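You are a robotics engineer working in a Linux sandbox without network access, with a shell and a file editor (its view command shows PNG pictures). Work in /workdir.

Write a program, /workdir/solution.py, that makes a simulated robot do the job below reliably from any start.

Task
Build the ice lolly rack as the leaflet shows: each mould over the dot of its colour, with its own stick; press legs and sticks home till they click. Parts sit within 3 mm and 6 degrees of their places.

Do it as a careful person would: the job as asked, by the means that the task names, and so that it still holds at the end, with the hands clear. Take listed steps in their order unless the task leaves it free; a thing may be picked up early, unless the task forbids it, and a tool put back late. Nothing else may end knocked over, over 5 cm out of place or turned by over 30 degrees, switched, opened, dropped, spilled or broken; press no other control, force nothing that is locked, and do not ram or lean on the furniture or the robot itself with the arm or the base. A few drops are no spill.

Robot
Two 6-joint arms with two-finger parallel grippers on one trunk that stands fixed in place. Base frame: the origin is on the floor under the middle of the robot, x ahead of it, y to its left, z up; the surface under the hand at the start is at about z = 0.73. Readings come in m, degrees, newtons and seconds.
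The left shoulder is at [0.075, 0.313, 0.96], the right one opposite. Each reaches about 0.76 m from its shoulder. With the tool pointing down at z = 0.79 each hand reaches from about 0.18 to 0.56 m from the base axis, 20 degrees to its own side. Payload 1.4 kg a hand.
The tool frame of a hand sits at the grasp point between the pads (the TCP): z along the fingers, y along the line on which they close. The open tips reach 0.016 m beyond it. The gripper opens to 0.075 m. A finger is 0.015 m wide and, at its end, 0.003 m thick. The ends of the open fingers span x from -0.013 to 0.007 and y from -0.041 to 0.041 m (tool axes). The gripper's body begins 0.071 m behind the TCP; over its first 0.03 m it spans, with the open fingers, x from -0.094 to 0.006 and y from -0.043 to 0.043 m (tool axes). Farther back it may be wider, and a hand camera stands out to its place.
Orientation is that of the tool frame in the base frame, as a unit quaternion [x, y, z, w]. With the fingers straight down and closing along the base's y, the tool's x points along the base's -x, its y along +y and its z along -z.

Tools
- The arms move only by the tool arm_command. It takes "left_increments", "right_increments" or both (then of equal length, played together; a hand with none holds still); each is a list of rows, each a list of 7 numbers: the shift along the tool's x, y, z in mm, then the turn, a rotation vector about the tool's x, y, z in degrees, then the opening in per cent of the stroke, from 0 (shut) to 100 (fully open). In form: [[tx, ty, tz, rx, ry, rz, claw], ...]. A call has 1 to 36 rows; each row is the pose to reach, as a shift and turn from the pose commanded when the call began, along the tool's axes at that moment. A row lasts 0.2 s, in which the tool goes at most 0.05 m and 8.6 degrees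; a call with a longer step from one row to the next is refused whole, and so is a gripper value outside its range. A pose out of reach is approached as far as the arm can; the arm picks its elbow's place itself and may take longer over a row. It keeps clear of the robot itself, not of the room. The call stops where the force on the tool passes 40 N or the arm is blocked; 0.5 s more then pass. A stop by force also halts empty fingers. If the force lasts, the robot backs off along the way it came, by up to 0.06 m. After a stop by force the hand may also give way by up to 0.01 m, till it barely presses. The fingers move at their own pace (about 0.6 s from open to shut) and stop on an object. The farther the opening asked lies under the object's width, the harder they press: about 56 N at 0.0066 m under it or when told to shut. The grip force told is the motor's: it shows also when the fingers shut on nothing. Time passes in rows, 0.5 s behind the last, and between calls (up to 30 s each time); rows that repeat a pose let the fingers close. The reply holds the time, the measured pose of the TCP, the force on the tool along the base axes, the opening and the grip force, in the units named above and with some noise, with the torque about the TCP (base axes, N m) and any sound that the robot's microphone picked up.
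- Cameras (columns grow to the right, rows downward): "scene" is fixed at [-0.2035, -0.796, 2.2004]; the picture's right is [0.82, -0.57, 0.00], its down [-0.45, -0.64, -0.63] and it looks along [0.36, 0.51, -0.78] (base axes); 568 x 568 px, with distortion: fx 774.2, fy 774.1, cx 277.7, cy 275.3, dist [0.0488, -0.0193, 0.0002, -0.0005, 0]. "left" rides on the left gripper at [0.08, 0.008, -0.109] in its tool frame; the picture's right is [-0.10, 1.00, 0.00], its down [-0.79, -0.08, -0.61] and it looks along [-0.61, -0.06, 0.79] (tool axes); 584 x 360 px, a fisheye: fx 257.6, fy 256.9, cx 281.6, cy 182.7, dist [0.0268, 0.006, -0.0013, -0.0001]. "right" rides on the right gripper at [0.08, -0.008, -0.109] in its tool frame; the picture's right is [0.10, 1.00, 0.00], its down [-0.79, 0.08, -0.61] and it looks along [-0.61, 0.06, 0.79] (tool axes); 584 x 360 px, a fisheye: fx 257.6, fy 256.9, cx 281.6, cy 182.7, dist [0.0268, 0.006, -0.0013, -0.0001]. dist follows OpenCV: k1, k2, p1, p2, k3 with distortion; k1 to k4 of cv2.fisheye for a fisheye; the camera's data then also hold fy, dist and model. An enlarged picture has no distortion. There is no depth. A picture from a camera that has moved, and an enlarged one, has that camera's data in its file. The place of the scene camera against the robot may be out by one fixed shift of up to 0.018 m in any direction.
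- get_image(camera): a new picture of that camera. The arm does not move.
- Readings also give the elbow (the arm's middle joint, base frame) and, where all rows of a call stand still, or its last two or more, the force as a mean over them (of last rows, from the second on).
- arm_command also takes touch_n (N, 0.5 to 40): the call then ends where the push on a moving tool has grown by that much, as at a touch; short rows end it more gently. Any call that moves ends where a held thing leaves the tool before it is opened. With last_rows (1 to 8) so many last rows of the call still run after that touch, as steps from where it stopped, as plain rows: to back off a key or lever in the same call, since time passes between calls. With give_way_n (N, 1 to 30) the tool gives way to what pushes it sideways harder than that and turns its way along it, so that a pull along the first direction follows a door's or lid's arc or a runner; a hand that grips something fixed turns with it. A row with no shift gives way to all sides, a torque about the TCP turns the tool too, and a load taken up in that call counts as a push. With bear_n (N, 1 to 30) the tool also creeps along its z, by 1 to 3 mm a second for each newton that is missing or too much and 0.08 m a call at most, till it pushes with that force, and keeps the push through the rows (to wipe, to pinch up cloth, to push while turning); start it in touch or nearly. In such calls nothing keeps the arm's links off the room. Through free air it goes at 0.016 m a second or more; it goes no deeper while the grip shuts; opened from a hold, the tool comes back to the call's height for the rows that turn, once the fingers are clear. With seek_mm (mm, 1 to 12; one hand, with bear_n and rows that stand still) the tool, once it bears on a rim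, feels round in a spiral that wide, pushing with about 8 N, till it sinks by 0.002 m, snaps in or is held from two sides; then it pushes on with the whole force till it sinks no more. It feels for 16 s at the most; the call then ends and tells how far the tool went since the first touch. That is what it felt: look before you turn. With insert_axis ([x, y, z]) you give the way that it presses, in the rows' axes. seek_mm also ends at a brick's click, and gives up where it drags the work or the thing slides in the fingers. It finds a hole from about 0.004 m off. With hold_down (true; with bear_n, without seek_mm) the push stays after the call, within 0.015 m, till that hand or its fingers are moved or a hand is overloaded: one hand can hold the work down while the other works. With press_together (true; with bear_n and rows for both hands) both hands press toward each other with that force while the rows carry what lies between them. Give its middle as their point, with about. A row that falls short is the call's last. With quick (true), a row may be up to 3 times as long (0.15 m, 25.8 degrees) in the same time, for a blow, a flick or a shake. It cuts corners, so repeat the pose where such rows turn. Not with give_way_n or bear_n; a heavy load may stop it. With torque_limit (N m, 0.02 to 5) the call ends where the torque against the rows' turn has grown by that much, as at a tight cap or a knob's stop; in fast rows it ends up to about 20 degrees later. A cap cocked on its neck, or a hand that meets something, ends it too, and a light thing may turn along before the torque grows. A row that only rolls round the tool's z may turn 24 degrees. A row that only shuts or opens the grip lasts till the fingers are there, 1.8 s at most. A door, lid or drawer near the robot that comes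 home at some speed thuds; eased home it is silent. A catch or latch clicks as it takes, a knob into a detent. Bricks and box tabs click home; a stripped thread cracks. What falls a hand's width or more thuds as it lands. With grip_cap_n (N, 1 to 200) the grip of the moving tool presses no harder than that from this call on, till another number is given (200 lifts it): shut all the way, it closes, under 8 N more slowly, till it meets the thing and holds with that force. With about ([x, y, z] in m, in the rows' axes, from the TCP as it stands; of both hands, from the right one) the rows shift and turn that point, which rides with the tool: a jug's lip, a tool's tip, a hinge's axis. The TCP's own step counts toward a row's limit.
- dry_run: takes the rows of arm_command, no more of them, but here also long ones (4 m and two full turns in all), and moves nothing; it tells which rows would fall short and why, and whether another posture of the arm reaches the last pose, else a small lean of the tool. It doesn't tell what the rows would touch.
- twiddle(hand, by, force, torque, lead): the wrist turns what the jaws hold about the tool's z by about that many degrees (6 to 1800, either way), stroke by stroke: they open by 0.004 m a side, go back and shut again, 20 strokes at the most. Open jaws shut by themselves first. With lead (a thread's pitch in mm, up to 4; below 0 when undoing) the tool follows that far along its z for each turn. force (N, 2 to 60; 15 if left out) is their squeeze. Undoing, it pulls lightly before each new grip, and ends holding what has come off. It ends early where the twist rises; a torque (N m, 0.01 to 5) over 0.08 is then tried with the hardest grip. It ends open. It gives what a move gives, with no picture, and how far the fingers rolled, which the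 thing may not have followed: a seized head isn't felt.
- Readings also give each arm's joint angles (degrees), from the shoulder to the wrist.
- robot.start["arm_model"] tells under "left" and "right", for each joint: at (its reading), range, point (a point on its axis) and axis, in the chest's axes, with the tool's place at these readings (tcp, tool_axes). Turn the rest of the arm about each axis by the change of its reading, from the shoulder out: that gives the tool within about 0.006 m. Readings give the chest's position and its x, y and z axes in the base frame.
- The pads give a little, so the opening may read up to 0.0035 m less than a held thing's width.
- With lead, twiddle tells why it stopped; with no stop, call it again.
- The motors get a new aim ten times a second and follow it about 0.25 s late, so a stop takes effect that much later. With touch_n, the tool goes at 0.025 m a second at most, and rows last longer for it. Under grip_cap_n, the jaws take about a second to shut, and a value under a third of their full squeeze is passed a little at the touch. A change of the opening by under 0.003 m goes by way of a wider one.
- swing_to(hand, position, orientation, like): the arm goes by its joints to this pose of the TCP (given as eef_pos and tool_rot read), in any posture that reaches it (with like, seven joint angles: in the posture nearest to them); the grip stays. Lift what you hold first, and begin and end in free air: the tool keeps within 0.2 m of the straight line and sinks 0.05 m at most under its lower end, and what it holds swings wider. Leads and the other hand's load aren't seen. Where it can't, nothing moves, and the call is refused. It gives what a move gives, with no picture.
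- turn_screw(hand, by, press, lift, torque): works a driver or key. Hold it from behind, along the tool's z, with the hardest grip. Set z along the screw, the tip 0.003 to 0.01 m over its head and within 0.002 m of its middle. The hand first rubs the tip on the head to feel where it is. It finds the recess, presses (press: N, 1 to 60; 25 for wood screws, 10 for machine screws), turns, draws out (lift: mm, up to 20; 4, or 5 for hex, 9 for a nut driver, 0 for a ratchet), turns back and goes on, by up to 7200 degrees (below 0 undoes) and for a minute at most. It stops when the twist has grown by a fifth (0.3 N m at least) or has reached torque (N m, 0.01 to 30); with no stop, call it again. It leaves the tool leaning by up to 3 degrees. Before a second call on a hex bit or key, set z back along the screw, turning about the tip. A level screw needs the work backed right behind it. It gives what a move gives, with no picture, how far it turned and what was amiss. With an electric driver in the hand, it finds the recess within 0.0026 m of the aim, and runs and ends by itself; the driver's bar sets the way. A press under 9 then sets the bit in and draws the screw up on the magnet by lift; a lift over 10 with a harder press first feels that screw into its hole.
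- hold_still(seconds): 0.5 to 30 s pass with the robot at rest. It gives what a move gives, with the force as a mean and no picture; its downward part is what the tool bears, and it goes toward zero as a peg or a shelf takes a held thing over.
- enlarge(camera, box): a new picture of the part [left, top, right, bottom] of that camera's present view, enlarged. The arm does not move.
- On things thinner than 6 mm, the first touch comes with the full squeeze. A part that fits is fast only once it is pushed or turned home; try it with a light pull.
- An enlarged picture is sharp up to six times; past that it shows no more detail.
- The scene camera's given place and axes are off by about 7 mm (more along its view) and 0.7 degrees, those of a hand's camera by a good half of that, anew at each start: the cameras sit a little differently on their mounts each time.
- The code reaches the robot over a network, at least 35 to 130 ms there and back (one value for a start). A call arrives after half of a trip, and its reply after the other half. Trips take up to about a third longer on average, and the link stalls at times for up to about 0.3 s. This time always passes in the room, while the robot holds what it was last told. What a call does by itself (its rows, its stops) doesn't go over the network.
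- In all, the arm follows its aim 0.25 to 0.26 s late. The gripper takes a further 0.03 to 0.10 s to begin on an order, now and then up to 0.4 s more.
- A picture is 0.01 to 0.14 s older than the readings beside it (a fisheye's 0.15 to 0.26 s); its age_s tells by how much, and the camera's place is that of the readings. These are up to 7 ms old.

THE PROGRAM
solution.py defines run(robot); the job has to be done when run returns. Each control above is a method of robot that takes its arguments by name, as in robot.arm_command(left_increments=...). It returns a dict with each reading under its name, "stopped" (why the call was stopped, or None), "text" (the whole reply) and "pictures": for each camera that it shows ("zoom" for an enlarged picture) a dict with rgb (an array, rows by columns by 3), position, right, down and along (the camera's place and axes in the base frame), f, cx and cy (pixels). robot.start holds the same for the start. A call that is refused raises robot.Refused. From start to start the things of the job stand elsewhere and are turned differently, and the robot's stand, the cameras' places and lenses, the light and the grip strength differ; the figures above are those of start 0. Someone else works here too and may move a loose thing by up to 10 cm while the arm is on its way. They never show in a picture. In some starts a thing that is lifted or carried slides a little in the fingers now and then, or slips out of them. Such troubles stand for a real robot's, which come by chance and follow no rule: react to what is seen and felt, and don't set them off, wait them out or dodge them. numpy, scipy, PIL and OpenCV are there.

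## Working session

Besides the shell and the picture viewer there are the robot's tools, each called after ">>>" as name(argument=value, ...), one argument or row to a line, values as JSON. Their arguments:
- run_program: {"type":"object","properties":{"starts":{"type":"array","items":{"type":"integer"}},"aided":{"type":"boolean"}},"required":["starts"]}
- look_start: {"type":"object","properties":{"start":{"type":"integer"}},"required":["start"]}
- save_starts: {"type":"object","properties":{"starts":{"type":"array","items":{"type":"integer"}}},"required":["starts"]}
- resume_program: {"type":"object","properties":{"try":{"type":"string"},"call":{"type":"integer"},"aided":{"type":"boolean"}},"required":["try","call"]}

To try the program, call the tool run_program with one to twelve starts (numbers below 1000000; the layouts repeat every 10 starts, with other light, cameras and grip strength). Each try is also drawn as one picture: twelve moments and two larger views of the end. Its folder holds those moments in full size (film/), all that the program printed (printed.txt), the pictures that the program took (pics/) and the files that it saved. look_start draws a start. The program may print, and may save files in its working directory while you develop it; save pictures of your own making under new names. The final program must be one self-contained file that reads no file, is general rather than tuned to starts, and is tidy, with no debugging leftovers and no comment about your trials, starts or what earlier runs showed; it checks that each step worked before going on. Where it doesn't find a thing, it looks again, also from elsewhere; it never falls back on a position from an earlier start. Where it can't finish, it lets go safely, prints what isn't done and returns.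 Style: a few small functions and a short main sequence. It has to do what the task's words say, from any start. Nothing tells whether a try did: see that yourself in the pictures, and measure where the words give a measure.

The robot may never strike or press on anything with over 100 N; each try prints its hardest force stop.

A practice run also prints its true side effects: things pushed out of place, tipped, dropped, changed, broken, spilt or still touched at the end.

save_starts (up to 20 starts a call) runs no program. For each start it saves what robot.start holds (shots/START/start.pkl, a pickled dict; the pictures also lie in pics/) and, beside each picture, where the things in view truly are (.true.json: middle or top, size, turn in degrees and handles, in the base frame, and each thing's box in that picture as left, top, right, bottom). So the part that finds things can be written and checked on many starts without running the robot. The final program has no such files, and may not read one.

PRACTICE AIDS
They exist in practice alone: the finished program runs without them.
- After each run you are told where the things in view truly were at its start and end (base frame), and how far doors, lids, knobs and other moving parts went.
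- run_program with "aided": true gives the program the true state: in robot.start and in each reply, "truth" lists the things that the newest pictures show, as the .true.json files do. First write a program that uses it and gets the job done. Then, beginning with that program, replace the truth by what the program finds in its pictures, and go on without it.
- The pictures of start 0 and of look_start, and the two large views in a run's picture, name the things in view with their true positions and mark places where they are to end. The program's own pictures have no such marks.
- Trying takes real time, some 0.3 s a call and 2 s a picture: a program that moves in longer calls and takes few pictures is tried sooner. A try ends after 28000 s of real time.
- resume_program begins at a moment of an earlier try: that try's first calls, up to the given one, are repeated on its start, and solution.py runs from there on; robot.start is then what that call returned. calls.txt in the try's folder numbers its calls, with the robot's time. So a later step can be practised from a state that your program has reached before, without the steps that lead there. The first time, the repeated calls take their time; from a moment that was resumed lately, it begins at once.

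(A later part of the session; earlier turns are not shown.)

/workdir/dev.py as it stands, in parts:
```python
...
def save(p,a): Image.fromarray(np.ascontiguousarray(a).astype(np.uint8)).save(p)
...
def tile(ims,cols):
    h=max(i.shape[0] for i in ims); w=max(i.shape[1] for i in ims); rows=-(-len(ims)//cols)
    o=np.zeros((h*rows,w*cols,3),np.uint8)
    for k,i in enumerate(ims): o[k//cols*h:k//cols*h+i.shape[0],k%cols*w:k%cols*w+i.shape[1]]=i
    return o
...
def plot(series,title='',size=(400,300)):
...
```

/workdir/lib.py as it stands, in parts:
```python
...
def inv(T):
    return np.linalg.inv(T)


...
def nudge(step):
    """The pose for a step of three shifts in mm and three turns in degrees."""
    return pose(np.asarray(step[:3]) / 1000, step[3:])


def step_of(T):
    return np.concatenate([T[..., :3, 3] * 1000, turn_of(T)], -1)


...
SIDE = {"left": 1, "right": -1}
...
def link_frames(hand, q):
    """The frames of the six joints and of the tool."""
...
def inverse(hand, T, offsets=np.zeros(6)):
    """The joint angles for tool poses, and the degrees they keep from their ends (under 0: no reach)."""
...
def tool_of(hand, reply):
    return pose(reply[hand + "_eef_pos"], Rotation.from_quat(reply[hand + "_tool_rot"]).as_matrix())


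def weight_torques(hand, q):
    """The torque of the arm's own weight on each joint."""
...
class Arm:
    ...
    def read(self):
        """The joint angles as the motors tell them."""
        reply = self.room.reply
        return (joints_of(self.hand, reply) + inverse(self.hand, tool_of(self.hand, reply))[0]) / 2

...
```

```bash
cd /workdir; cat src/g_room.py src/h_find.py src/i_plan.py src/j_parts.py src/k_moves.py
```

```text
# ---------------------------------------------------------------- the workplace

class Room:
    """The robot, its arms and the parts, all in the frame of the rack's base."""

    def __init__(self, robot):
        self.robot, self.reply, self.random = robot, robot.start, np.random.default_rng(0)
        self.robot_pose, self.fixed, self.parts, self.sounds = pose(), [], [], []
        self.arms = [Arm(self, hand) for hand in SIDE]

    def call(self, name, **arguments):
        try:
            self.reply = {**self.reply, **getattr(self.robot, name)(**arguments)}
        except self.robot.Refused as refusal:
            raise Trouble(f"{name} was refused: {refusal}") from refusal
        return self.reply

    def things(self, *but):
        """Everything that stands in the room, as (pose, shape)."""
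        return self.fixed + [(part.pose, part.shape) for part in self.parts if part.pose is not None and part not in but]


def base_in(view, low, high, degrees):
    """The pose of the base in a picture, how much of its outline shows there, and how sure the pose is."""
    starts = guesses(BASE, "white", [view], spin(2, np.arange(-degrees, degrees + 1, 3)), low, high, 8)
    starts = [T @ pose((0, y, 0)) for y in (0, 0.03, -0.03) for T in starts]
    return best_fit(BASE, "white", starts, [view], [25, 25, 25, 6, 6, 6], reaches=(0.008, 0.016))


def find_base(room):
    """Put the room's frame on the base, looking from several places if need be."""
    room.fixed = [(pose(), Shape([box((0, 1000), (-1000, 1000), (600, 860))]))]
    for x, y in ((0.33, 0.0), (0.3, 0.15), (0.25, -0.1)):
        for arm in room.arms:
            arm.other.park()
            arm.travel(arm.solve(pose((x, y * SIDE[arm.hand], 1.02)) @ spin(1, -8) @ POINTING_DOWN)[0])
            T, score, _ = base_in(arm.look(), (0.25, -0.3, 0.75), (0.65, 0.3, 0.75), 45)
            if score > 0.8:
                room.robot_pose = inv(pose((*T[:2, 3], 0.759), (0, 0, turn_of(T)[2])))
                room.fixed = GROUND + WOODWORK + PALE_THINGS
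                return
    raise Trouble("the rack's base is not to be seen")


def sight_base(arm, doubt):
    """Look at the base from where the hand is, and add that to the arm's calibration."""
    view = arm.look(BASE.corners + doubt * np.sign(BASE.corners))
    T, score, information = best_fit(BASE, "white", [pose()], [view], [25, 25, 25, 6, 6, 6], reaches=(0.008, 0.016))
    if score < 0.9:
        T, score, information = base_in(view, (-0.06, -0.06, -0.009), (0.06, 0.06, -0.009), 12)
    if score > 0.8:
        spread = inv(information + 1e-4 * np.eye(6)) + np.diag([0.3, 0.3, 0.3, 0.06, 0.06, 0.06]) ** 2
        arm.sightings.append((arm.read, inv(T) @ view.T, np.linalg.cholesky(inv(spread)).T))
        arm.calibrate()
        arm.white = np.median(sample(view.smooth, view.pixels(carry(T, ring((75, 255), 8, 0)[0]))[None])[0], 0)
    return view, score


def calibrate_arm(arm, count=11):
    """Look at the base from postures that differ as much as can be."""
    arm.other.park()
    tried = []
    while len(arm.sightings) < count:
        known = len(arm.sightings) > 2
        q, _ = arm.lookouts(np.zeros(3), (0.24, 0.36), 0.06 if known else 0.09, 0.6 if known else 0.9)
        if not len(q) or len(tried) > 2 * count:
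            raise Trouble(f"the {arm.hand} camera does not get enough good pictures of the base")
        tried.append(q[cdist(q, tried).min(1).argmax() if known else length(q - arm.q).argmin() if not tried
                       else np.abs(cdist(q, tried).min(1) - 50).argmin()])
        arm.travel(tried[-1], 0.06)
        sight_base(arm, 0.015 if known else 0.04)


def survey(arm):
    """Pictures from above of the arm's half of the table."""
    arm.other.park()
    arm.set_opening(0.004)
    views = []
    for k, y in enumerate((0.03, 0.22, 0.4) if arm.hand == "left" else (-0.05, -0.23, -0.41, -0.59)):
        for x in (-0.11, 0.05, 0.2)[::(-1) ** k]:
            middle = np.array([x, y, BOARD_Z / 1000])
            q, eyes = arm.lookouts(middle, (0.28, 0.34), 0.04)
            if len(q):
                arm.travel(q[np.argmin(length(q - arm.q) / 600 + length(unit(eyes - middle) - Z))], 0.04)
                views.append(arm.look())
    return views


# ---------------------------------------------------------------- finding the parts

def attitudes(tilts, rolls, step):
    return np.array([spin(2, yaw) @ spin(0, tilt) @ spin(2, roll) for tilt in tilts
                     for roll in (rolls if tilt % 180 else [0]) for yaw in range(0, 360 if tilt % 180 else 180, step)])


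LYING_FLAT = attitudes([0], [0], 3)
ANY_WAY_UP = attitudes((0, 18, 65, 85, 104, 122, 180), (0, 45, 90, 135), 15)
TABLE_LOW, TABLE_HIGH = np.array([-0.21, -0.74, -0.022]), np.array([0.32, 0.475, 0.04])


def showing(views, point, within=0.6):
    """The pictures that have a point in them, nearest first."""
    views = [view for view in views if (np.abs(view.pixels(point) / view.size - 0.5) < 0.55).all()
             and length(point - view.T[:3, 3]) < within]
    return sorted(views, key=lambda view: length(point - view.T[:3, 3]))


def recognise(room, part, views, low=TABLE_LOW, high=TABLE_HIGH):
    """The pose at which the pictures show a part inside a box, and the share of its outline that they show."""
    shape, things, best = part.shape, room.things(part), (None, 0.0)
    alike = [(other.pose, other.shape) for other in room.parts if other is not part and other.pose is not None
             and (other.look == part.look or part.look not in COLOURS)] + ([] if part.look in COLOURS else PALE_THINGS)
    blotted = [view.without(alike).without(things[len(GROUND):], part.look) for view in views]
    for spot in [None] if shape.rim else hot_spots(part.look, blotted, low, high, 6):
        if shape.rim:
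            starts = guesses(shape, part.look, blotted, LYING_FLAT, (*low[:2], -0.017), (*high[:2], -0.003), 6, things, 0.007)
        else:
            starts = guesses(shape, part.look, showing(blotted, spot), ANY_WAY_UP, spot - 0.03, spot + 0.03, 9, things)
        for T in starts:
            near = showing(views, carry(T, shape.middle))[:7]
            T, score, _ = fit(shape, part.look, T, near, [10, 10, 10, 12, 12, 12], 0.008, things)
            score *= ramp(abs(clearance(carry_balls(T[None], shape.balls), things)[0]), 0.02, 0.006)
            if score > best[1]:
                best = T, score
        if best[1] > 0.62:
            break
    return best


def close_views(arm, points, count, but=None):
    """Enlarged pictures of some points, from directions that differ."""
    middle, things = (points.min(0) + points.max(0)) / 2, arm.room.things(but)
    size = length(points - middle).max()
    q, eyes = (column[:150] for column in arm.lookouts(middle, (0.14 + 0.7 * size, 0.21 + 0.7 * size), 0.02, 0.5))
    sights = unit(eyes - middle)
    marks = points[thinned(points, size / 3)] + 0.003 * Z
    cost = 3 * np.array([hidden(things, eye, marks, 0).mean() for eye in eyes]) - 0.5 * sights[:, 2]
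    views = []
    for _ in range(2 * count):
        if len(views) == count or not len(q):
            break
        k = np.argmin(cost + length(q - arm.q) / 300)
        cost += 3 * (0.8 - length(sights - sights[k])).clip(0)
        try:
            arm.travel(q[k])
        except NoWay:
            continue
        views.append(arm.look(points + 0.015 * unit(points - middle)))
    return views


def inspect(arm, part):
    """Look at a part from close by. If it isn't where it was, look for it round there and then everywhere."""
    room, shape = arm.room, part.shape
    arm.other.park()
    for reach in (0, 0.02, 0.12) if part.pose is not None else ():
        middle, points = carry(part.pose, shape.middle), carry(part.pose, shape.balls[:, :3])
        if reach != 0.02:
            views = close_views(arm, points + reach * unit(points - middle) * (1, 1, 0), 3 if reach else 2, part)
        if reach:
            T, score = recognise(room, part, views, np.maximum(middle - reach, TABLE_LOW), middle + (reach, reach, 0.02))
        else:
            T, score, _ = fit(shape, part.look, part.pose, views, [6, 6, 6, 8, 8, 8], 0.006, room.things(part))
        if score > (0.6 if reach else 0.8):
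            part.pose, part.score = T, score
            return
    raise Trouble(f"the {part.name} is not to be seen")


# ---------------------------------------------------------------- grips

HALF_TURNS = spin(2, [0, 180])
PAD_POINT = np.array([0.001, 0, 0.010])


def pad_points():
    """Points (x, z) on a finger's inner face, counted from the pad's point, in mm."""
    x, z = lattice((-59, -39), (7, 15), 2).reshape(-1, 2).T
    return np.c_[x, z][x >= np.interp(z, (-38, -22, 16), (-56, -37, -3))] - 1000 * PAD_POINT[::2]


def hand_balls(T, opening):
    """The balls of a gripper alone."""
    return np.concatenate([carry_balls(T, finger_pair(opening)), carry_balls(T, PALM)], -2)


def backed(T, by):
    """The tool pose T drawn back along the fingers."""
    return T @ pose((0, 0, -by))


class Grips:
    """The ways to grip a shape.

    A grip is seven numbers: the axis of closing (0 for y, 1 for x), which way round the hand is, the place of
    the pads on that face (two, in mm), the angle from which the fingers come, and two angles of skew.
    """

    def __init__(self, shape, random):
        self.shape, self.pad = shape, pad_points()
        self.low = np.floor(1000 * shape.corners.min(0)).astype(int) - 3
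        high = np.ceil(1000 * shape.corners.max(0)).astype(int) + 3
        solid = np.array([shape.distance(slab / 1000) < 1e-5 for slab in lattice(self.low, high, 1)])
        self.faces = [solid.sum(1), solid.sum(0)]
        spots = [(axis, *(cell + self.low[[axis, 2]])) for axis, face in enumerate(self.faces)
                 for cell in np.argwhere((face > 0) & (face < 64))]
        axis, u, z = np.array(spots)[random.integers(len(spots), size=12000)].T
        numbers = np.c_[axis, random.integers(2, size=len(u)), u, z, random.uniform(0, 360, len(u)), 0 * u, 0 * u]
        T, width, cost = self.make(numbers)
        keep = np.flatnonzero(cost < 1.5)[:4000]
        for by in (0, 0.02, 0.05):
            keep = keep[clearance(hand_balls(backed(T[keep], by), width[keep] + 0.012), [(pose(), shape)]) > 0.002]
        self.numbers = numbers[keep]
        best = keep[np.argsort(cost[keep])]
        best = best[thinned(np.c_[numbers[best, :2] * 99, numbers[best, 2:4] / (shape.radius * 400), numbers[best, 4] / 15], 1)]
        self.T, self.width, self.cost = T[best], width[best], cost[best]

    def make(self, numbers):
        """The tool poses in the shape's frame, the widths gripped and the costs."""
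        axis, flip, u, z, angle, roll, yaw = numbers.T
        square = shifted(spin(1, angle) @ spin(2, 180 * flip), np.c_[u, 0 * u, z] / 1000)
        covered = np.rint(self.pad @ np.swapaxes(square[:, :3:2, :3:2], 1, 2) + np.c_[u, z][:, None]).astype(int)
        most, least = np.zeros((2,) + covered.shape[:2])
        for k, face in enumerate(self.faces):
            cells = tuple(np.moveaxis((covered[axis == k] - self.low[[k, 2]]).clip(0, np.array(face.shape) - 1), -1, 0))
            most[axis == k], least[axis == k] = ndimage.maximum_filter(face, 3)[cells], face[cells]
        width = most.max(1)
        touch = (least >= width[:, None] - 2) & (least > 0) & (self.pad[:, 1] > -22)
        count = touch.sum(1) + 1e-6
        spread = np.sqrt((touch @ (self.pad ** 2).sum(1) / count - ((touch @ self.pad / count[:, None]) ** 2).sum(1)).clip(0.01))
        lever = length((touch[..., None] * covered).sum(1) / count[:, None] / 1000 - (0, self.shape.middle[2]))
        skew = np.hypot(roll, yaw)
        cost = 2.5 / count + (0.5 + 2 * lever * self.shape.radius / 0.003) / spread + (skew / 25) ** 2 + (skew > 28) * 9 + (width > 63) * 9
        T = spin(2, 90 * axis) @ square @ spin(0, roll) @ spin(2, yaw) @ pose(-PAD_POINT)
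        return T, (width - 0.5) / 1000, cost


def opening_for(width, numbers):
    return np.minimum(width + 0.011 + 0.0005 * np.hypot(numbers[..., 5], numbers[..., 6]), STROKE)


def tightness(spare, space):
    """The cost of a posture near the joints' ends or near an obstacle; over 10 where it can't be taken."""
    lack = (1.5 - spare).clip(0) / 3 + (0.001 - space).clip(0) * 1000
    return np.where(lack > 0, 10 + lack, (3 / spare.clip(1) + 0.003 / space.clip(0.001) - 0.3).clip(0))


def pose_costs(arm, T, opening, things):
    """The cost of each of several tool poses."""
    q, spare = arm.solve(T)
    space, able = np.full(len(T), -0.03), np.flatnonzero(spare > -20)
    if len(able):
        balls = arm.balls(q[able], np.broadcast_to(opening, len(T))[able])
        space[able] = clearance(balls, things + [(arm.footing(arm.errors), STAND)], most=0.015)
    return tightness(spare, space)


def place_costs(arm, part, grips, width):
    """For each of the part's two ways round and each grip, the cost of putting it in its place."""
    costs, things = [], arm.room.things(part)
    for turn in HALF_TURNS:
        T = part.goal @ turn @ grips
        cost = 0.8 * (1 + T[:, 2, 2]) + pose_costs(arm, T, width + 0.008, things)
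        for other, opening in ((shifted(T, (part.kind.entry + 0.02) * Z), width), (backed(T, 0.04), width + 0.008)):
            able = cost < 10
            more = pose_costs(arm, other[able], np.broadcast_to(opening, len(T))[able], things)
            cost[able] += np.where(more < 10, 0.3 * more, more)
        costs.append(cost)
    return np.array(costs)


def pick_grips(arm, part, things):
    """Grips with which the arm can take hold of the part, and their costs, cheapest first."""
    grips, random = part.kind.grips, arm.room.random
    tried = np.tile(grips.numbers, (3, 1))
    tried[len(grips.numbers):, 5:] = random.normal(0, 12, (2 * len(grips.numbers), 2))
    numbers, costs = np.zeros((0, 7)), np.zeros(0)
    for scale in (1.5, 1.5, 1, 1, 0.6, 0.6, 0.3):
        T, width, cost = grips.make(tried)
        T, spare = part.pose @ T, arm.solve(part.pose @ T)[1]
        keep = np.flatnonzero((cost < 3) & (spare > -20) & (T[:, 2, 2] < 0.3))[:2500]
        if not len(keep):
            break
        opening = opening_for(width[keep], tried[keep])
        cost = cost[keep] + pose_costs(arm, T[keep], opening, things + [(part.pose, part.shape)])
        numbers, costs = np.vstack([numbers, tried[keep]]), np.r_[costs, cost]
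        order = np.argsort(costs)
        order = order[np.sort(thinned(numbers[order, :5] / (0.1, 0.1, 400 * part.shape.radius, 400 * part.shape.radius, 20), 1))][:80]
        numbers, costs = numbers[order], costs[order]
        tried = numbers[np.minimum(*random.integers(len(numbers), size=(2, 500)))]
        tried = tried + scale * random.normal(size=tried.shape) * (0, 0, 2, 2, 5, 5, 5)
    return numbers, costs


# ---------------------------------------------------------------- the kinds of parts

class Kind:
    """A shape, how it may be gripped, and how far it goes down into its place."""

    def __init__(self, name, shape, entry):
        self.name, self.shape, self.entry, self.grips = name, shape, entry / 1000, Grips(shape, np.random.default_rng(0))


def kinds():
    return [Kind("pan", PAN, 14), Kind("leg", LEG, 12), Kind("plate", PLATE, 14), Kind("mould", MOULD, 65), Kind("stick", STICK, 58)]


class Part:
    def __init__(self, kind, look, goal=None):
        self.kind, self.shape, self.look, self.goal = kind, kind.shape, look, goal
        self.name = f"{look} {kind.name}" if look in COLOURS else kind.name
        self.pose, self.score, self.in_hand, self.done = None, 0.0, None, False


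# ---------------------------------------------------------------- taking hold and letting go

def way_out(arm, T, opening, things, load=None, first=None):
    """Two poses by which the tool gets from T into free air, with a load of balls in its frame; or None."""
    back = -T[:3, 2]
    homeward = unit((carry(arm.footing(arm.errors), SHOULDER[arm.hand]) - T[:3, 3]) * (1, 1, 0))
    first = (Z if load is not None else back) if first is None else first
    sides = unit(BEVELS[BEVELS[:, 2] >= 0] + 0.15 * Z)
    plain = [(0.04 * first, 0.04 * then) for then in (first, Z, unit(Z + homeward))]
    winding = [(far * way, 0.06 * then) for way in (first, back, unit(back + Z), *sides) for far in (0.012, 0.03, 0.06)
               for then in (Z, unit(Z + homeward), back)]
    for legs in (np.array(plain), np.array(winding)):
        share = np.array([0, 0.08, 0.2, 0.35, 0.5, 0.65, 0.8, 1])[:, None]
        shifts = np.concatenate([share * legs[:, :1], legs[:, :1] + share[2:] * legs[:, 1:]], 1)
        poses = shifted(T, shifts)
        q, spare = arm.solve(poses)
        bodies = [arm.balls(q, opening)] + ([] if load is None else [carry_balls(poses, load)])
        good, roomy = (spare > 1).all(1), 0
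        for balls in bodies:
            space = clearance(balls, things + [(arm.footing(arm.errors), STAND)], most=0.015)
            good &= (space >= np.minimum(space[:, :1], 0.003) - 0.0006).all(1) & (space[:, -1] > 0.006)
            roomy += np.sqrt(space.clip(0)).mean(1)
        if good.any():
            k = np.argmax(np.where(good, roomy + 0.02 * unit(legs[:, 0]) @ first, -1))
            return poses[k, [len(share) - 1, -1]]


def see_in_hand(arm, spread=(2, 0.6, 2, 1, 5, 1)):
    """Measure how the part lies in the hand. spread is how far it may be off, along and about the tool's axes."""
    part = arm.load
    T = arm.tool @ part.in_hand
    points = carry(T, part.shape.balls[:, :3])
    view = arm.look(points + 0.012 * unit(points - points.mean(0)))
    turned = np.array([step_of(inv(part.in_hand) @ nudge(step) @ part.in_hand) for step in 0.01 * np.diag(spread)]) * 100
    found, score, _ = fit(part.shape, part.look, T, [view], inv(turned.T @ turned), 0.006)
    if score > 0.5:
        part.in_hand = inv(arm.tool) @ found
    return score, view


def take(arm, part, numbers):
    """Pick a part up with a grip. Returns False, with nothing touched, if there is no way to it."""
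    things, grips = arm.room.things(part), part.kind.grips
    grip, width, _ = (column[0] for column in grips.make(numbers[None]))
    opening = opening_for(width, numbers)
    way_in = way_out(arm, part.pose @ grip, opening, things + [(part.pose, part.shape)])
    lift = way_out(arm, part.pose @ grip, width, things, carry_balls(inv(grip), part.shape.balls))
    if way_in is None or lift is None:
        return False
    arm.set_opening(opening)
    arm.travel(arm.solve(way_in[1])[0])
    points = carry(part.pose, part.shape.balls[:, :3])
    view = arm.look(points + 0.012 * unit(points - points.mean(0)))
    T, score, _ = fit(part.shape, part.look, part.pose, [view], [2, 2, 2, 2, 2, 2], 0.005, things)
    note("pre-grasp", score, step_of(inv(part.pose) @ T), view=view, draw=[(T, part.shape)])
    if score < 0.5:
        raise Trouble(f"the {part.name} is no longer where it was")
    change, part.pose = T @ inv(part.pose), T
    arm.trace([change @ way_in[0], T @ grip], 0.006)
    arm.settle(T @ grip, 0.0008, 3)
    note("at grip", step_of(inv(T @ grip) @ arm.tool))
    arm.set_opening(0)
    note("gripped", arm.width, width)
    arm.load, part.in_hand = part, inv(arm.tool) @ T
    stopped = arm.trace(change @ lift, 0.008)
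    before = part.in_hand
    score, view = see_in_hand(arm)
    note("in hand", stopped, score, step_of(part.in_hand @ inv(before)), view=view, draw=[(arm.tool @ part.in_hand, part.shape)])
    return True


def let_go(arm, resting):
    """Open the fingers a little, leave the part at that pose, and draw the hand away."""
    part, opening = arm.load, arm.width + 0.011
    arm.set_opening(opening)
    arm.load, part.pose, part.in_hand = None, resting, None
    way = way_out(arm, arm.tool, opening, arm.room.things())
    arm.trace([backed(arm.tool, 0.05)] if way is None else way, 0.008)
```

```bash
cd /workdir; cat exp/devlog.py exp/e5.py build.sh dev.py mont.py; grep -n -A12 -E "^#?(171|172|208|209|210|211)\b" runs/013_start7/replies.txt | cut -c1-900 | head -120
```

```text
import pickle, time, traceback, os, json
np.set_printoptions(precision=2,suppress=True,linewidth=170)
_N=[0]; _ROOM=[None]; LOG=open('log.txt','w')
def note(*a,view=None,draw=()):
    f=lambda x: '%.4g'%x if isinstance(x,float) else str(x)
    tag=''
    if view is not None:
        from PIL import Image
        im=view.rgb.copy()
        for T,s in draw:
            for p in outline(view,s,T)[1]: cv2.circle(im,tuple(np.rint(p*16).astype(int)),14,(255,0,255),-1,cv2.LINE_AA,4)
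        _N[0]+=1; tag='[%03d]'%_N[0]; Image.fromarray(im).save('n%03d.jpg'%_N[0],quality=88)
    r=_ROOM[0]; print('#%d t%.0f'%(r.robot.n,r.reply['t']) if r else '',*map(f,a),tag,file=LOG,flush=True)
class Logged:
    def __init__(self, robot):
        self._r=robot; self.start=robot.start; self.Refused=robot.Refused; self.n=0; self.t0=time.time(); self.f=open('replies.txt','w'); self.truth={}
    def __getattr__(self,name):
        def f(**k):
            r=getattr(self._r,name)(**k); self.n+=1
            short={a:(b if not a.endswith('increments') else (len(b),b[-1])) for a,b in k.items()}
            print('##',self.n,name,short,'\n',r['text'] if name not in('get_image','enlarge') else '',file=self.f,flush=True)
            return r
        return f
def dump(room,name):
    d=dict(robot_pose=room.robot_pose,reply={k:v for k,v in room.reply.items() if k!='pictures'},n=room.robot.n,
      arms=[dict({k:v for k,v in a.__dict__.items() if k not in('room','load')},load=room.parts.index(a.load) if a.load else None) for a in room.arms],
      parts=[dict({k:v for k,v in p.__dict__.items() if k not in('kind','shape')},kind=p.kind.name) for p in room.parts])
    for a in d['arms']:
        v=copy.copy(a['fisheye']); v.rgb=v.smooth=v.depth=None; a['fisheye']=v.__dict__
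    pickle.dump(d,open('state_%04d_%s.pkl'%(room.robot.n,name.replace(' ','_')),'wb'))
def restore(robot,path):
    d=pickle.load(open(path,'rb')); K={k.name:k for k in kinds()}
    room=Room.__new__(Room); room.robot=robot; room.reply={**d['reply']}; room.random=np.random.default_rng(0); room.sounds=[]; room.robot_pose=d['robot_pose']; robot.n=d['n']
    room.fixed=GROUND+WOODWORK+PALE_THINGS; room.parts=[]; room.arms=[]
    for s in d['parts']:
        p=Part(K[s['kind']],s['look']); p.__dict__.update({k:v for k,v in s.items() if k!='kind'}); room.parts.append(p)
    for s in d['arms']:
        a=Arm.__new__(Arm); a.__dict__.update(s); a.room=room; v=View.__new__(View); v.__dict__.update(s['fisheye']); a.fisheye=v; a.load=None if s['load'] is None else room.parts[s['load']]; room.arms.append(a)
    _ROOM[0]=room
    return room
def prepare(room):
    find_base(room)
    room.fixed=room.fixed+[(pose(),Shape([box((-200,350),(-700,600),(-29,85))]))]
    views=[]
    for arm in room.arms: calibrate_arm(arm); views+=survey(arm)
    room.fixed=room.fixed[:-1]
    K={k.name:k for k in kinds()}
    room.parts=[Part(K['pan'],'grey',pose((0,0,-.01))),Part(K['leg'],'grey',pose((0,-.137,0))),Part(K['leg'],'grey',pose((0,.137,0))),Part(K['plate'],'white',pose((0,0,.076)))]
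    room.parts+=[Part(K['mould'],c,pose((0,y/1e3,.076))) for c,y in zip(COLOURS,HOLE_Y)]+[Part(K['stick'],c,pose((0,y/1e3,.091))) for c,y in zip(COLOURS,HOLE_Y)]
    for lim in (1,.65):
        for p in room.parts[4:]+room.parts[3:4]+room.parts[:3]:
            if p.score<lim:
                p.pose,p.score=recognise(room,p,views)
                if lim==1 and p.score<.45: p.pose=None
    note([round(float(p.score),2) for p in room.parts]); dump(room,'surveyed')
def direct(room,part):
    inspect(room.arms[int(part.pose[1,3]<0)],part); note(part.name,'inspected',part.score,step_of(part.pose))
    opts=[]
    for arm in room.arms:
        n,c=pick_grips(arm,part,room.things(part))
        if not len(n): continue
        T,w,_=part.kind.grips.make(n*(1,1,1,1,1,0,0)); pc=place_costs(arm,part,T,w).min(0)
        opts+=[(a+b,arm,x) for a,b,x in zip(c,pc,n)]
    for c,arm,n in sorted(opts,key=lambda o:o[0])[:10]:
        arm.other.park(); note('try',arm.hand,c,n)
        if take(arm,part,n): break
    turn=HALF_TURNS[place_costs(arm,part,inv(part.in_hand)[None],np.array([arm.width]))[:,0].argmin()]; goal=part.goal@turn
    arm.travel(arm.solve(shifted(goal,(part.kind.entry+.02)*Z)@inv(part.in_hand))[0])
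    b=part.in_hand; s,v=see_in_hand(arm,(1,.5,1,.5,2,.5)); note('hover',s,step_of(part.in_hand@inv(b)),view=v,draw=[(arm.tool@part.in_hand,part.shape),(pose(),BASE)])
    return arm,goal
def where(arm,goal): return step_of(arm.tool@arm.load.in_hand@inv(goal))[3:], (arm.tool@arm.load.in_hand-goal)[:3,3]*1e3, np.array(arm.room.reply[arm.hand+'_force'])
def put(arm,part,goal,force):
    room=arm.room; at=lambda h:shifted(goal,h*Z)@inv(part.in_hand); e=part.kind.entry
    arm.trace([at(e+.004)],.005); note('above',*where(arm,goal))
    for k in range(4): arm.trace([at(e+.004)]); note('settle',*where(arm,goal))
    dump(room,'above '+part.name)
    s=arm.trace([at(0)],.003 if e<.03 else .006); note('down',s,*where(arm,goal))
    if where(arm,goal)[1][2]>7:
        r=arm.press(-Z,force,seek_mm=4); note('seek',*where(arm,goal),r['stopped'])
    else:
        r=arm.press(-Z,force,2); note('press',*where(arm,goal),r['stopped'])
    let_go(arm,goal); dump(room,'put '+part.name)
    for v in close_views(arm,carry(goal,part.shape.balls[:,:3]),1,part):
        T,s,_=fit(part.shape,part.look,goal,[v],[3,3,5,3,3,3],.006); note('after',s,step_of(inv(goal)@T),view=v,draw=[(T,part.shape)])
        note([(t['name'],t['centre'],t['yaw'],t['tilt']) for t in room.reply['truth'] if part.kind.name in t['name']])
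def run(robot):
    room=_ROOM[0]=Room(Logged(robot))
    try:
        prepare(room)
        for part,force in zip(room.parts[:6],(5,25,25,8,5,5)):
            arm,goal=direct(room,part); put(arm,part,goal,force)
    except Exception: traceback.print_exc()
#!/bin/bash
# usage: build.sh files...  -> solution.py
cd /workdir; cat src/[a-y]_*.py > lib.py; cat lib.py "$@" > solution.py; python3 -m py_compile solution.py
from lib import *
import json, pickle, glob, os, sys
from PIL import Image
np.set_printoptions(precision=2,suppress=True,linewidth=170)
def loadpic(p):
    d=json.load(open(p[:-4]+'.json')); d['rgb']=np.array(Image.open(p).convert('RGB')); return d
def save(p,a): Image.fromarray(np.ascontiguousarray(a).astype(np.uint8)).save(p)
def rect(v,O,u,w,ur,wr,s=4,grid=10):
    """plane O + a*u + b*w ; a to the right, b up; ranges in mm"""
    a=np.arange(ur[0]*s,ur[1]*s)/s; b=np.arange(wr[1]*s,wr[0]*s,-1)/s
    P=np.array(O)+a[None,:,None]*np.array(u)/1e3+b[:,None,None]*np.array(w)/1e3
    px=v.pixels(P).astype(np.float32); im=cv2.remap(v.rgb,px[...,0],px[...,1],cv2.INTER_CUBIC)
    if grid:
        o=im.copy()
        for g in range(-1000,1000,grid):
            x=int((g-ur[0])*s); y=int((wr[1]-g)*s)
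            cv2.line(o,(x,0),(x,9999),(0,0,255),1); cv2.line(o,(0,y),(9999,y),(0,0,255),1)
        im=cv2.addWeighted(im,.78,o,.22,0)
        for g in range(-1000,1000,grid*2):
            x=int((g-ur[0])*s); y=int((wr[1]-g)*s)
            cv2.putText(im,str(g),(x+1,10),0,.35,(255,0,0)); cv2.putText(im,str(g),(1,y-1),0,.35,(255,0,0))
    return im
def tile(ims,cols):
    h=max(i.shape[0] for i in ims); w=max(i.shape[1] for i in ims); rows=-(-len(ims)//cols)
    o=np.zeros((h*rows,w*cols,3),np.uint8)
    for k,i in enumerate(ims): o[k//cols*h:k//cols*h+i.shape[0],k%cols*w:k%cols*w+i.shape[1]]=i
    return o
def draw(v,items,scale=1,col=(255,0,255)):
    im=cv2.resize(v.rgb,None,fx=scale,fy=scale,interpolation=cv2.INTER_CUBIC)
    for T,shape in items:
        _,px,n,_=outline(v,shape,T)
        for p in (px+.5)*scale-.5: cv2.circle(im,tuple(np.rint(p*16).astype(int)),12,col,-1,cv2.LINE_AA,4)
    return im
class FakeRobot:
    Refused=RuntimeError
    def __init__(self,start): self.start=start
def mkview(d):
    v=View.__new__(View); v.__dict__.update(d); v.maps={}
    if v.smooth is None: v.smooth=cv2.GaussianBlur(v.rgb.astype(np.float32),(0,0),.8); v.depth=v.depth.astype(np.float32)
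    return v
def load(i,run='011'):
    d=pickle.load(open(f'/workdir/runs/{run}_start{10+i}/data.pkl','rb')); room=Room(FakeRobot(d['start'])); room.robot_pose=d['robot_pose']
    for a,s in zip(room.arms,d['arms']): a.__dict__.update(s)
    room.fixed=GROUND+WOODWORK+PALE_THINGS
    room.views=[mkview(v) for h,v in d['views']]; room.fingers=[(h,mkview(v),T,w) for h,v,T,w in d['fingers']]
    tr={}
    for f in glob.glob(f'/workdir/shots/{i}/pics/*.true.json'):
        for t in json.load(open(f))['things']: tr[(t['name'],tuple(t['centre']))]=t
    c=[t for t in tr.values() if t['name']=='rack plate'][0]['centre']; room.origin=np.array([c[0]+.125,c[1],.759])
    room.truth=[dict(t,at=np.array(t['centre'])-room.origin) for t in tr.values()]
    return room
def plot(series,title='',size=(400,300)):
    im=np.full((size[1],size[0],3),255,np.uint8); P=np.vstack([np.c_[x,y] for x,y in series]); lo,hi=P.min(0),P.max(0); rng=np.random.default_rng(0)
    f=lambda p:np.rint([20,size[1]-20]+(p-lo)/(hi-lo+1e-9)*[size[0]-40,40-size[1]]).astype(int)
    z=f(np.zeros(2)); cv2.line(im,(int(z[0]),0),(int(z[0]),999),(200,200,200)); cv2.line(im,(0,int(z[1])),(999,int(z[1])),(200,200,200))
    for x,y in series:
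        c=tuple(int(a) for a in rng.integers(0,220,3)); p=f(np.c_[x,y]); cv2.polylines(im,[p],False,c,1,cv2.LINE_AA)
        for q in p: cv2.circle(im,tuple(map(int,q)),2,c,-1)
    cv2.putText(im,f'{title} x {lo[0]:.2f}..{hi[0]:.2f} y {lo[1]:.2f}..{hi[1]:.2f}',(5,12),0,.42,(0,0,0)); return im
import sys
from PIL import Image, ImageDraw
def mont(out, files, cols=3, scale=1.0):
    ims=[Image.open(f).convert('RGB') for f in files]
    w=int(max(i.width for i in ims)*scale); h=int(max(i.height for i in ims)*scale)
    rows=(len(ims)+cols-1)//cols
    W=Image.new('RGB',(w*cols,h*rows))
    for k,(im,f) in enumerate(zip(ims,files)):
        im=im.resize((int(im.width*scale),int(im.height*scale)),Image.LANCZOS)
        ImageDraw.Draw(im).text((3,3),f.split('/')[-1],fill=(255,0,0))
        W.paste(im,((k%cols)*w,(k//cols)*h))
    W.save(out)
if __name__=='__main__':
    mont(sys.argv[1],sys.argv[4:],int(sys.argv[2]),float(sys.argv[3]))
```

```bash
cd /workdir; grep -n "^##" runs/013_start7/replies.txt | sed -n '168,174p;205,212p' | cut -c1-300; awk '/^## 208 /,/^## 212 /' runs/013_start7/replies.txt | cut -c1-700; python3 mont.py v/a.png 4 0.7 runs/013_start7/n00{3,4,5,6,7,8,9}.jpg runs/013_start7/n010.jpg
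```

```text
2753:## 168 arm_command {'right_increments': (2, [-0.665, -0.004, -0.609, -0.098, 0.045, -0.087, 0.0])} 
2775:## 169 arm_command {'right_increments': (2, [0.698, 0.002, 0.139, 0.033, 0.077, 0.215, 0.0])} 
2797:## 170 arm_command {'right_increments': (2, [0.008, 0.247, 0.169, 0.054, -0.039, 0.116, 0.0])} 
2819:## 171 arm_command {'right_increments': (8, [2.521, -0.732, 17.963, 0.055, -0.039, 0.116, 0.0])} 
2841:## 172 arm_command {'right_increments': (10, [0.0, 0.0, 0.0, 0.0, 0.0, 0.0, 0.0]), 'bear_n': 5, 'insert_axis': [0.1401, -0.0559, 0.9886]} 
2865:## 173 arm_command {'right_increments': (3, [0.0, 0.0, 0.0, 0.0, 0.0, 0.0, 88.133])} 
2889:## 174 arm_command {'right_increments': (13, [-1.762, 2.249, -79.869, 0.016, -0.016, 0.001, 88.133])} 
3461:## 205 arm_command {'left_increments': (2, [0.344, -0.696, 1.204, -0.012, 0.054, 0.097, 0.0])} 
3483:## 206 arm_command {'left_increments': (2, [-0.806, 0.609, -0.511, -0.136, -0.078, 0.104, 0.0])} 
3505:## 207 arm_command {'left_increments': (2, [1.394, -0.373, 1.575, -0.015, 0.025, -0.025, 0.0])} 
3527:## 208 arm_command {'left_increments': (6, [6.055, 0.445, 12.771, -0.081, -0.194, 0.093, 0.0])} 
3549:## 209 arm_command {'left_increments': (5, [0.0, 0.0, 0.0, 0.0, 0.0, 0.0, 0.0]), 'bear_n': 25, 'insert_axis': [0.4721, 0.0122, 0.8815], 'seek_mm': 4} 
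3574:## 210 arm_command {'left_increments': (3, [0.0, 0.0, 0.0, 0.0, 0.0, 0.0, 87.867])} 
3598:## 211 arm_command {'left_increments': (13, [-4.805, 0.539, -79.622, -0.131, 0.074, 0.054, 87.867])} 
3620:## 212 arm_command {'left_increments': (7, [-36.54, -21.952, -38.882, -6.373, 9.084, 33.342, 87.867])} 
## 208 arm_command {'left_increments': (6, [6.055, 0.445, 12.771, -0.081, -0.194, 0.093, 0.0])} 
 t: 343.0
left_eef_pos: [0.4007, -0.1597, 0.8142]
left_tool_rot: [0.667, 0.701, -0.182, 0.175]
left_force: [1.8, -2.2, 2.3]
left_torque: [0.15, 0.05, -0.02]
left_opening: 0.0552
left_grip_force: 54.6
left_joint angles: [50.6, 64.8, 0.0, 44.4, 47.4, 72.1, -32.8]
left_elbow: [0.2255, 0.1039, 1.0735]
right_eef_pos: [0.1783, -0.4605, 1.0687]
right_tool_rot: [0.458, 0.872, -0.064, 0.16]
right_force: [0.8, -0.3, 0.1]
right_torque: [-0.01, 0.03, -0.03]
right_opening: 0.0661
right_grip_force: 0.1
right_joint angles: [-55.3, -20.3, 0.0, 100.2, 80.3, 88.1, 0.4]
right_elbow: [0.0198, -0.2414, 1.209]
left joints allow a turn about the tool's z of: [80.0, -150.0]
chest position: [0.0001, -0.0001, 0.9599]
chest axes: [[1.0, 0.0, 0.0], [0.0, 1.0, 0.0], [0.0, 0.0, 1.0]]
head pan, tilt: [-5.5, 63.5]
## 209 arm_command {'left_increments': (5, [0.0, 0.0, 0.0, 0.0, 0.0, 0.0, 0.0]), 'bear_n': 25, 'insert_axis': [0.4721, 0.0122, 0.8815], 'seek_mm': 4} 
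 t: 360.5
left_eef_pos: [0.4005, -0.1632, 0.812]
left_tool_rot: [0.661, 0.707, -0.163, 0.194]
left_force: [3.0, -0.5, 11.0]
left_mean force: [-0.73, 3.11, 9.5]
left_torque: [0.34, -0.07, -0.08]
left_opening: 0.0549
left_grip_force: 54.3
left_joint angles: [51.6, 62.9, 0.0, 48.9, 42.6, 75.2, -31.1]
left_elbow: [0.2199, 0.0989, 1.0818]
right_eef_pos: [0.1782, -0.4605, 1.0686]
right_tool_rot: [0.458, 0.872, -0.064, 0.16]
right_force: [1.2, -0.5, 0.1]
right_mean force: [0.3, -0.06, 0.17]
right_torque: [-0.01, -0.03, -0.04]
right_opening: 0.0661
right_grip_force: 0.0
right_joint angles: [-55.3, -20.3, 0.0, 100.2, 80.3, 88.1, 0.4]
right_elbow: [0.0198, -0.2414, 1.209]
left joints allow a turn about the tool's z of: [80.0, -150.0]
the left tool went since the first touch: [0.0003, 0.0001, -0.0007]
chest position: [-0.0, -0.0, 0.9599]
chest axes: [[1.0, 0.0, 0.0002], [0.0, 1.0, -0.0002], [-0.0002, 0.0002, 1.0]]
head pan, tilt: [-5.5, 63.5]
## 210 arm_command {'left_increments': (3, [0.0, 0.0, 0.0, 0.0, 0.0, 0.0, 87.867])} 
 t: 361.9
left_eef_pos: [0.3927, -0.1764, 0.7938]
left_tool_rot: [0.663, 0.699, -0.181, 0.199]
left_force: [2.1, -1.8, 3.5]
left_mean force: [1.61, -0.97, 5.06]
left_torque: [0.12, -0.01, 0.02]
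left_opening: 0.0658
left_grip_force: 0.0
left_joint angles: [52.5, 64.6, 0.0, 50.2, 38.4, 73.5, -30.5]
left_elbow: [0.2188, 0.092, 1.0734]
right_eef_pos: [0.1782, -0.4605, 1.0686]
right_tool_rot: [0.458, 0.872, -0.064, 0.16]
right_force: [0.3, -0.3, 0.1]
right_mean force: [0.01, -0.09, 0.17]
right_torque: [0.0, 0.04, -0.04]
right_opening: 0.0661
right_grip_force: 0.0
right_joint angles: [-55.3, -20.3, 0.0, 100.2, 80.3, 88.1, 0.4]
right_elbow: [0.0198, -0.2414, 1.209]
left joints allow a turn about the tool's z of: [80.0, -150.0]
chest position: [-0.0, -0.0001, 0.9599]
chest axes: [[1.0, 0.0, 0.0001], [0.0, 1.0, 0.0], [-0.0001, 0.0, 1.0]]
head pan, tilt: [-5.5, 63.5]
## 211 arm_command {'left_increments': (13, [-4.805, 0.539, -79.622, -0.131, 0.074, 0.054, 87.867])} 
 t: 365.1
left_eef_pos: [0.3859, -0.133, 0.8438]
left_tool_rot: [0.668, 0.702, -0.178, 0.172]
left_force: [-4.4, 3.5, -1.1]
left_torque: [-0.01, -0.03, 0.0]
left_opening: 0.0658
left_grip_force: 0.2
left_joint angles: [50.1, 53.7, 0.0, 58.5, 45.0, 72.2, -33.5]
left_elbow: [0.2084, 0.1195, 1.1162]
right_eef_pos: [0.1782, -0.4605, 1.0686]
right_tool_rot: [0.458, 0.872, -0.064, 0.16]
right_force: [1.1, -0.4, 0.5]
right_torque: [-0.04, -0.01, -0.02]
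right_opening: 0.0661
right_grip_force: 0.1
right_joint angles: [-55.3, -20.3, 0.0, 100.2, 80.3, 88.1, 0.4]
right_elbow: [0.0198, -0.2414, 1.209]
left joints allow a turn about the tool's z of: [80.0, -150.0]
chest position: [0.0001, -0.0001, 0.9599]
chest axes: [[1.0, 0.0, 0.0], [0.0, 1.0, 0.0], [0.0, 0.0, 1.0]]
head pan, tilt: [-5.5, 63.5]
## 212 arm_command {'left_increments': (7, [-36.54, -21.952, -38.882, -6.373, 9.084, 33.342, 87.867])} 
```

View /workdir/v/a.png

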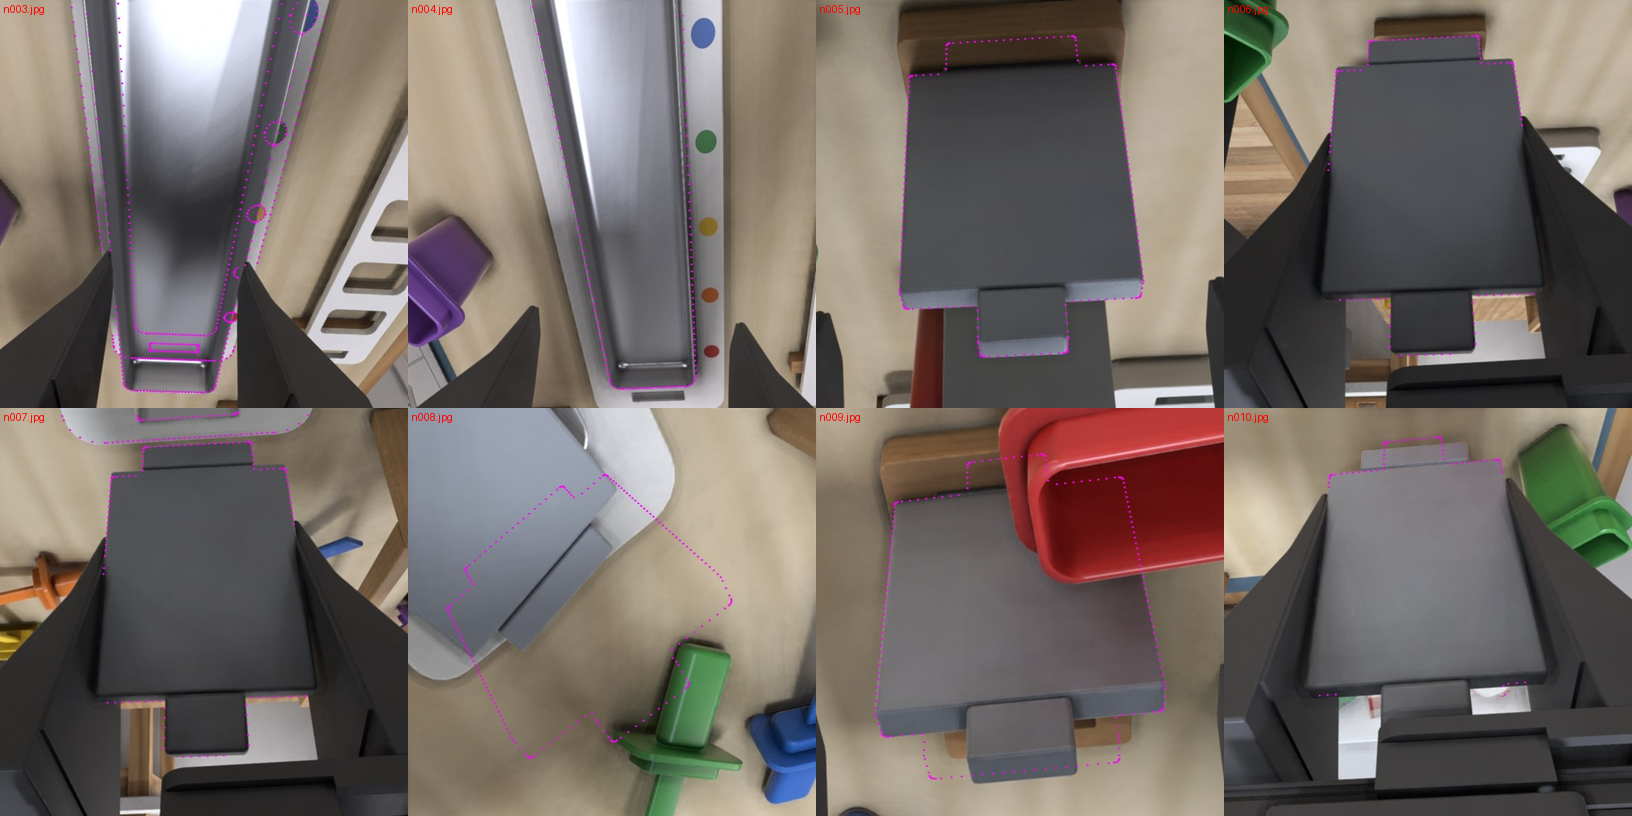

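View /workdir/runs/013_start7/film.png

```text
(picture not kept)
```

```bash
cd /workdir; cat > t21.py <<'E'
from dev import *
import re, ast
def parse(path):
    out=[]
    for blk in open(path).read().split('## ')[1:]:
        head,*lines=blk.split('\n'); n,name,args=head.split(' ',2); d={'n':int(n),'name':name,'args':ast.literal_eval(args.strip())}
        for l in lines:
            if ': ' in l:
                k,v=l.strip().split(': ',1)
                try: d[k]=ast.literal_eval(v)
                except Exception: d[k]=v
        out.append(d)
    return out
def jac(hand,q):
    fr=link_frames(hand,q); p=fr[-1][:3,3]; J=[]
    for F,ax in zip(fr,(Z,Y,Y,Y,-X,Z)):
        a=F[:3,:3]@ax; J.append(np.r_[np.cross(a,p-F[:3,3]),a])
    return np.array(J)
if __name__=='__main__':
    R=parse('runs/013_start7/replies.txt')
    print(R[0].keys())
    ims=[]
    for hand in SIDE:
        C=tool_of(hand,R[0]) if hand+'_increments' not in R[0]['args'] else None
        rows=[]; cmd=np.eye(4); 
        for d in R:
            if d['name']=='arm_command' and hand+'_increments' in d['args']:
                if 'bear_n' in d['args']: break
                cmd=cmd@nudge(d['args'][hand+'_increments'][1][:6])
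            if hand+'_eef_pos' in d and (d['name']=='hold_still' or hand+'_increments' in d['args']): rows.append((d,cmd.copy()))
        hs=[(d,c) for d,c in rows if d['name']=='hold_still']
        Ts=np.array([tool_of(hand,d) for d,c in hs]); cs=np.array([c for d,c in hs])
        e=np.array([step_of(T@inv(c)) for T,c in zip(Ts,cs)])
        print(hand,len(hs)); print(e[::4])
E
python3 t21.py
```

```text
dict_keys(['n', 'name', 'args', 't', 'left_eef_pos', 'left_tool_rot', 'left_force', 'left_torque', 'left_opening', 'left_grip_force', 'left_joint angles', 'left_elbow', 'right_eef_pos', 'right_tool_rot', 'right_force', 'right_torque', 'right_opening', 'right_grip_force', 'right_joint angles', 'right_elbow', "right joints allow a turn about the tool's z of", 'chest position', 'chest axes', 'head pan, tilt'])
left 55
[[ 306.53  178.62 1013.17   -0.27 -178.37    1.5 ]
 [ 302.52  181.46 1014.3     0.3  -177.65    0.53]
 [ 304.04  181.08 1013.17   -0.29 -177.55    0.44]
 [ 304.08  181.54 1014.36   -0.79 -178.05    0.2 ]
 [ 302.97  181.45 1012.33   -0.03 -177.68    0.53]
 [ 302.95  182.55 1014.39   -0.53 -178.21    0.3 ]
 [ 304.43  180.73 1013.22   -0.41 -177.99    0.52]
 [ 304.43  180.73 1013.32   -0.41 -177.99    0.52]
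 [ 304.33  180.83 1013.22   -0.41 -177.99    0.52]
 [ 304.33  180.83 1013.22   -0.41 -177.99    0.52]
 [ 304.33  180.83 1013.22   -0.41 -177.99    0.52]
 [ 304.17  180.8  1013.28   -0.4  -177.89    0.6 ]
 [ 303.83  180.65 1013.34   -0.46 -177.77    0.69]
 [ 304.25  179.96 1012.76   -0.1  -177.48    0.1 ]]
right 49
[[ 332.33 -214.69  959.22   -0.4  -179.88    0.28]
 [ 332.23 -214.69  959.12   -0.4  -179.88    0.28]
 [ 331.48 -213.67  959.45   -0.15 -179.81    0.05]
 [ 331.48 -213.57  959.35   -0.15 -179.81    0.05]
 [ 331.38 -213.47  959.35   -0.15 -179.81    0.05]
 [ 331.38 -213.47  959.35   -0.15 -179.81    0.05]
 [ 331.86 -213.17  958.75   -0.36 -179.58    0.06]
 [ 333.33 -213.18  959.93    0.28 -179.9     0.29]
 [ 331.27 -214.14  959.26    0.48  179.98    0.21]
 [ 332.12 -213.52  957.99   -0.09 -179.86   -0.42]
 [ 331.41 -212.83  961.79   -0.4  -179.87   -0.81]
 [ 332.86 -213.02  961.52   -0.03 -179.92    0.1 ]
 [ 332.07 -212.29  958.67   -0.1  -179.52   -0.22]]
```

```bash
cd /workdir; cat > t22.py <<'E'
from t21 import *
R=parse('runs/013_start7/replies.txt'); ims=[]
for hand in SIDE:
    rows=[]; cmd=np.eye(4); prev=None
    for d in R:
        if d['name']=='arm_command' and hand+'_increments' in d['args']:
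            if 'bear_n' in d['args']: break
            cmd=cmd@nudge(d['args'][hand+'_increments'][1][:6]); moved=True
        elif d['name']=='hold_still' and moved: rows.append((d,cmd.copy())); moved=False
        if d['n']==1: moved=False
    Ts=np.array([tool_of(hand,d) for d,c in rows]); cs=np.array([c for d,c in rows])
    q=inverse(hand,Ts)[0]
    W=np.array([np.r_[d.get(hand+'_mean force',d[hand+'_force']),d[hand+'_torque']] for d,c in rows])
    tau=np.array([jac(hand,a)@w for a,w in zip(q,W)]); G=weight_torques(hand,q)
    C0=Ts[0]@inv(cs[0])
    def lag(x): return inverse(hand,C0@nudge(x[:6])@cs)[0]-q
    def res(x): return (lag(x)-x[6:12]*tau-x[12:18]*G).ravel()
    s=least_squares(lambda x:np.r_[res(x),x[12:]*.01],np.zeros(18),loss='soft_l1',f_scale=.05); x=s.x
    np.set_printoptions(precision=3); print(hand,len(q),x[:6],x[6:12],x[12:],res(x).reshape(-1,6).std(0),lag(x).std(0),tau.std(0),sep='\n')
    L=lag(x)-x[12:]*G; dq=np.diff(q,axis=0,prepend=q[:1])
    for j in range(6):
        o=np.argsort(dq[:,j]); ims.append(plot([(np.arcsinh(dq[o,j]),L[o,j])],f'{hand} lag{j} v dq',(330,240)))
    for j in range(6):
        o=np.argsort(tau[:,j]); ims.append(plot([(tau[o,j],L[o,j])],f'lag{j} v tau',(330,240)))
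save('v/a.png',tile(ims,6))
E
python3 t22.py
```

```text
left
27
[ 3.423  2.301 -0.568 -0.653  0.611 -0.055]
[-0.158  0.484 -0.055  0.094 -1.234 -1.076]
[ 0.    -0.007  0.022 -0.267 -0.658  0.235]
[0.128 0.227 0.328 0.224 0.171 0.246]
[0.132 0.252 0.337 0.258 0.194 0.253]
[0.198 0.254 0.511 0.388 0.054 0.074]
right
28
[-0.566  0.72   1.726 -0.144  0.188  0.322]
[ 0.033  0.409 -0.216 -0.137 -1.277 -1.047]
[-0.     0.013 -0.008 -0.161 -0.242 -4.91 ]
[0.08  0.266 0.318 0.241 0.168 0.193]
[0.08  0.27  0.339 0.244 0.175 0.206]
[0.191 0.208 0.461 0.349 0.038 0.072]
```

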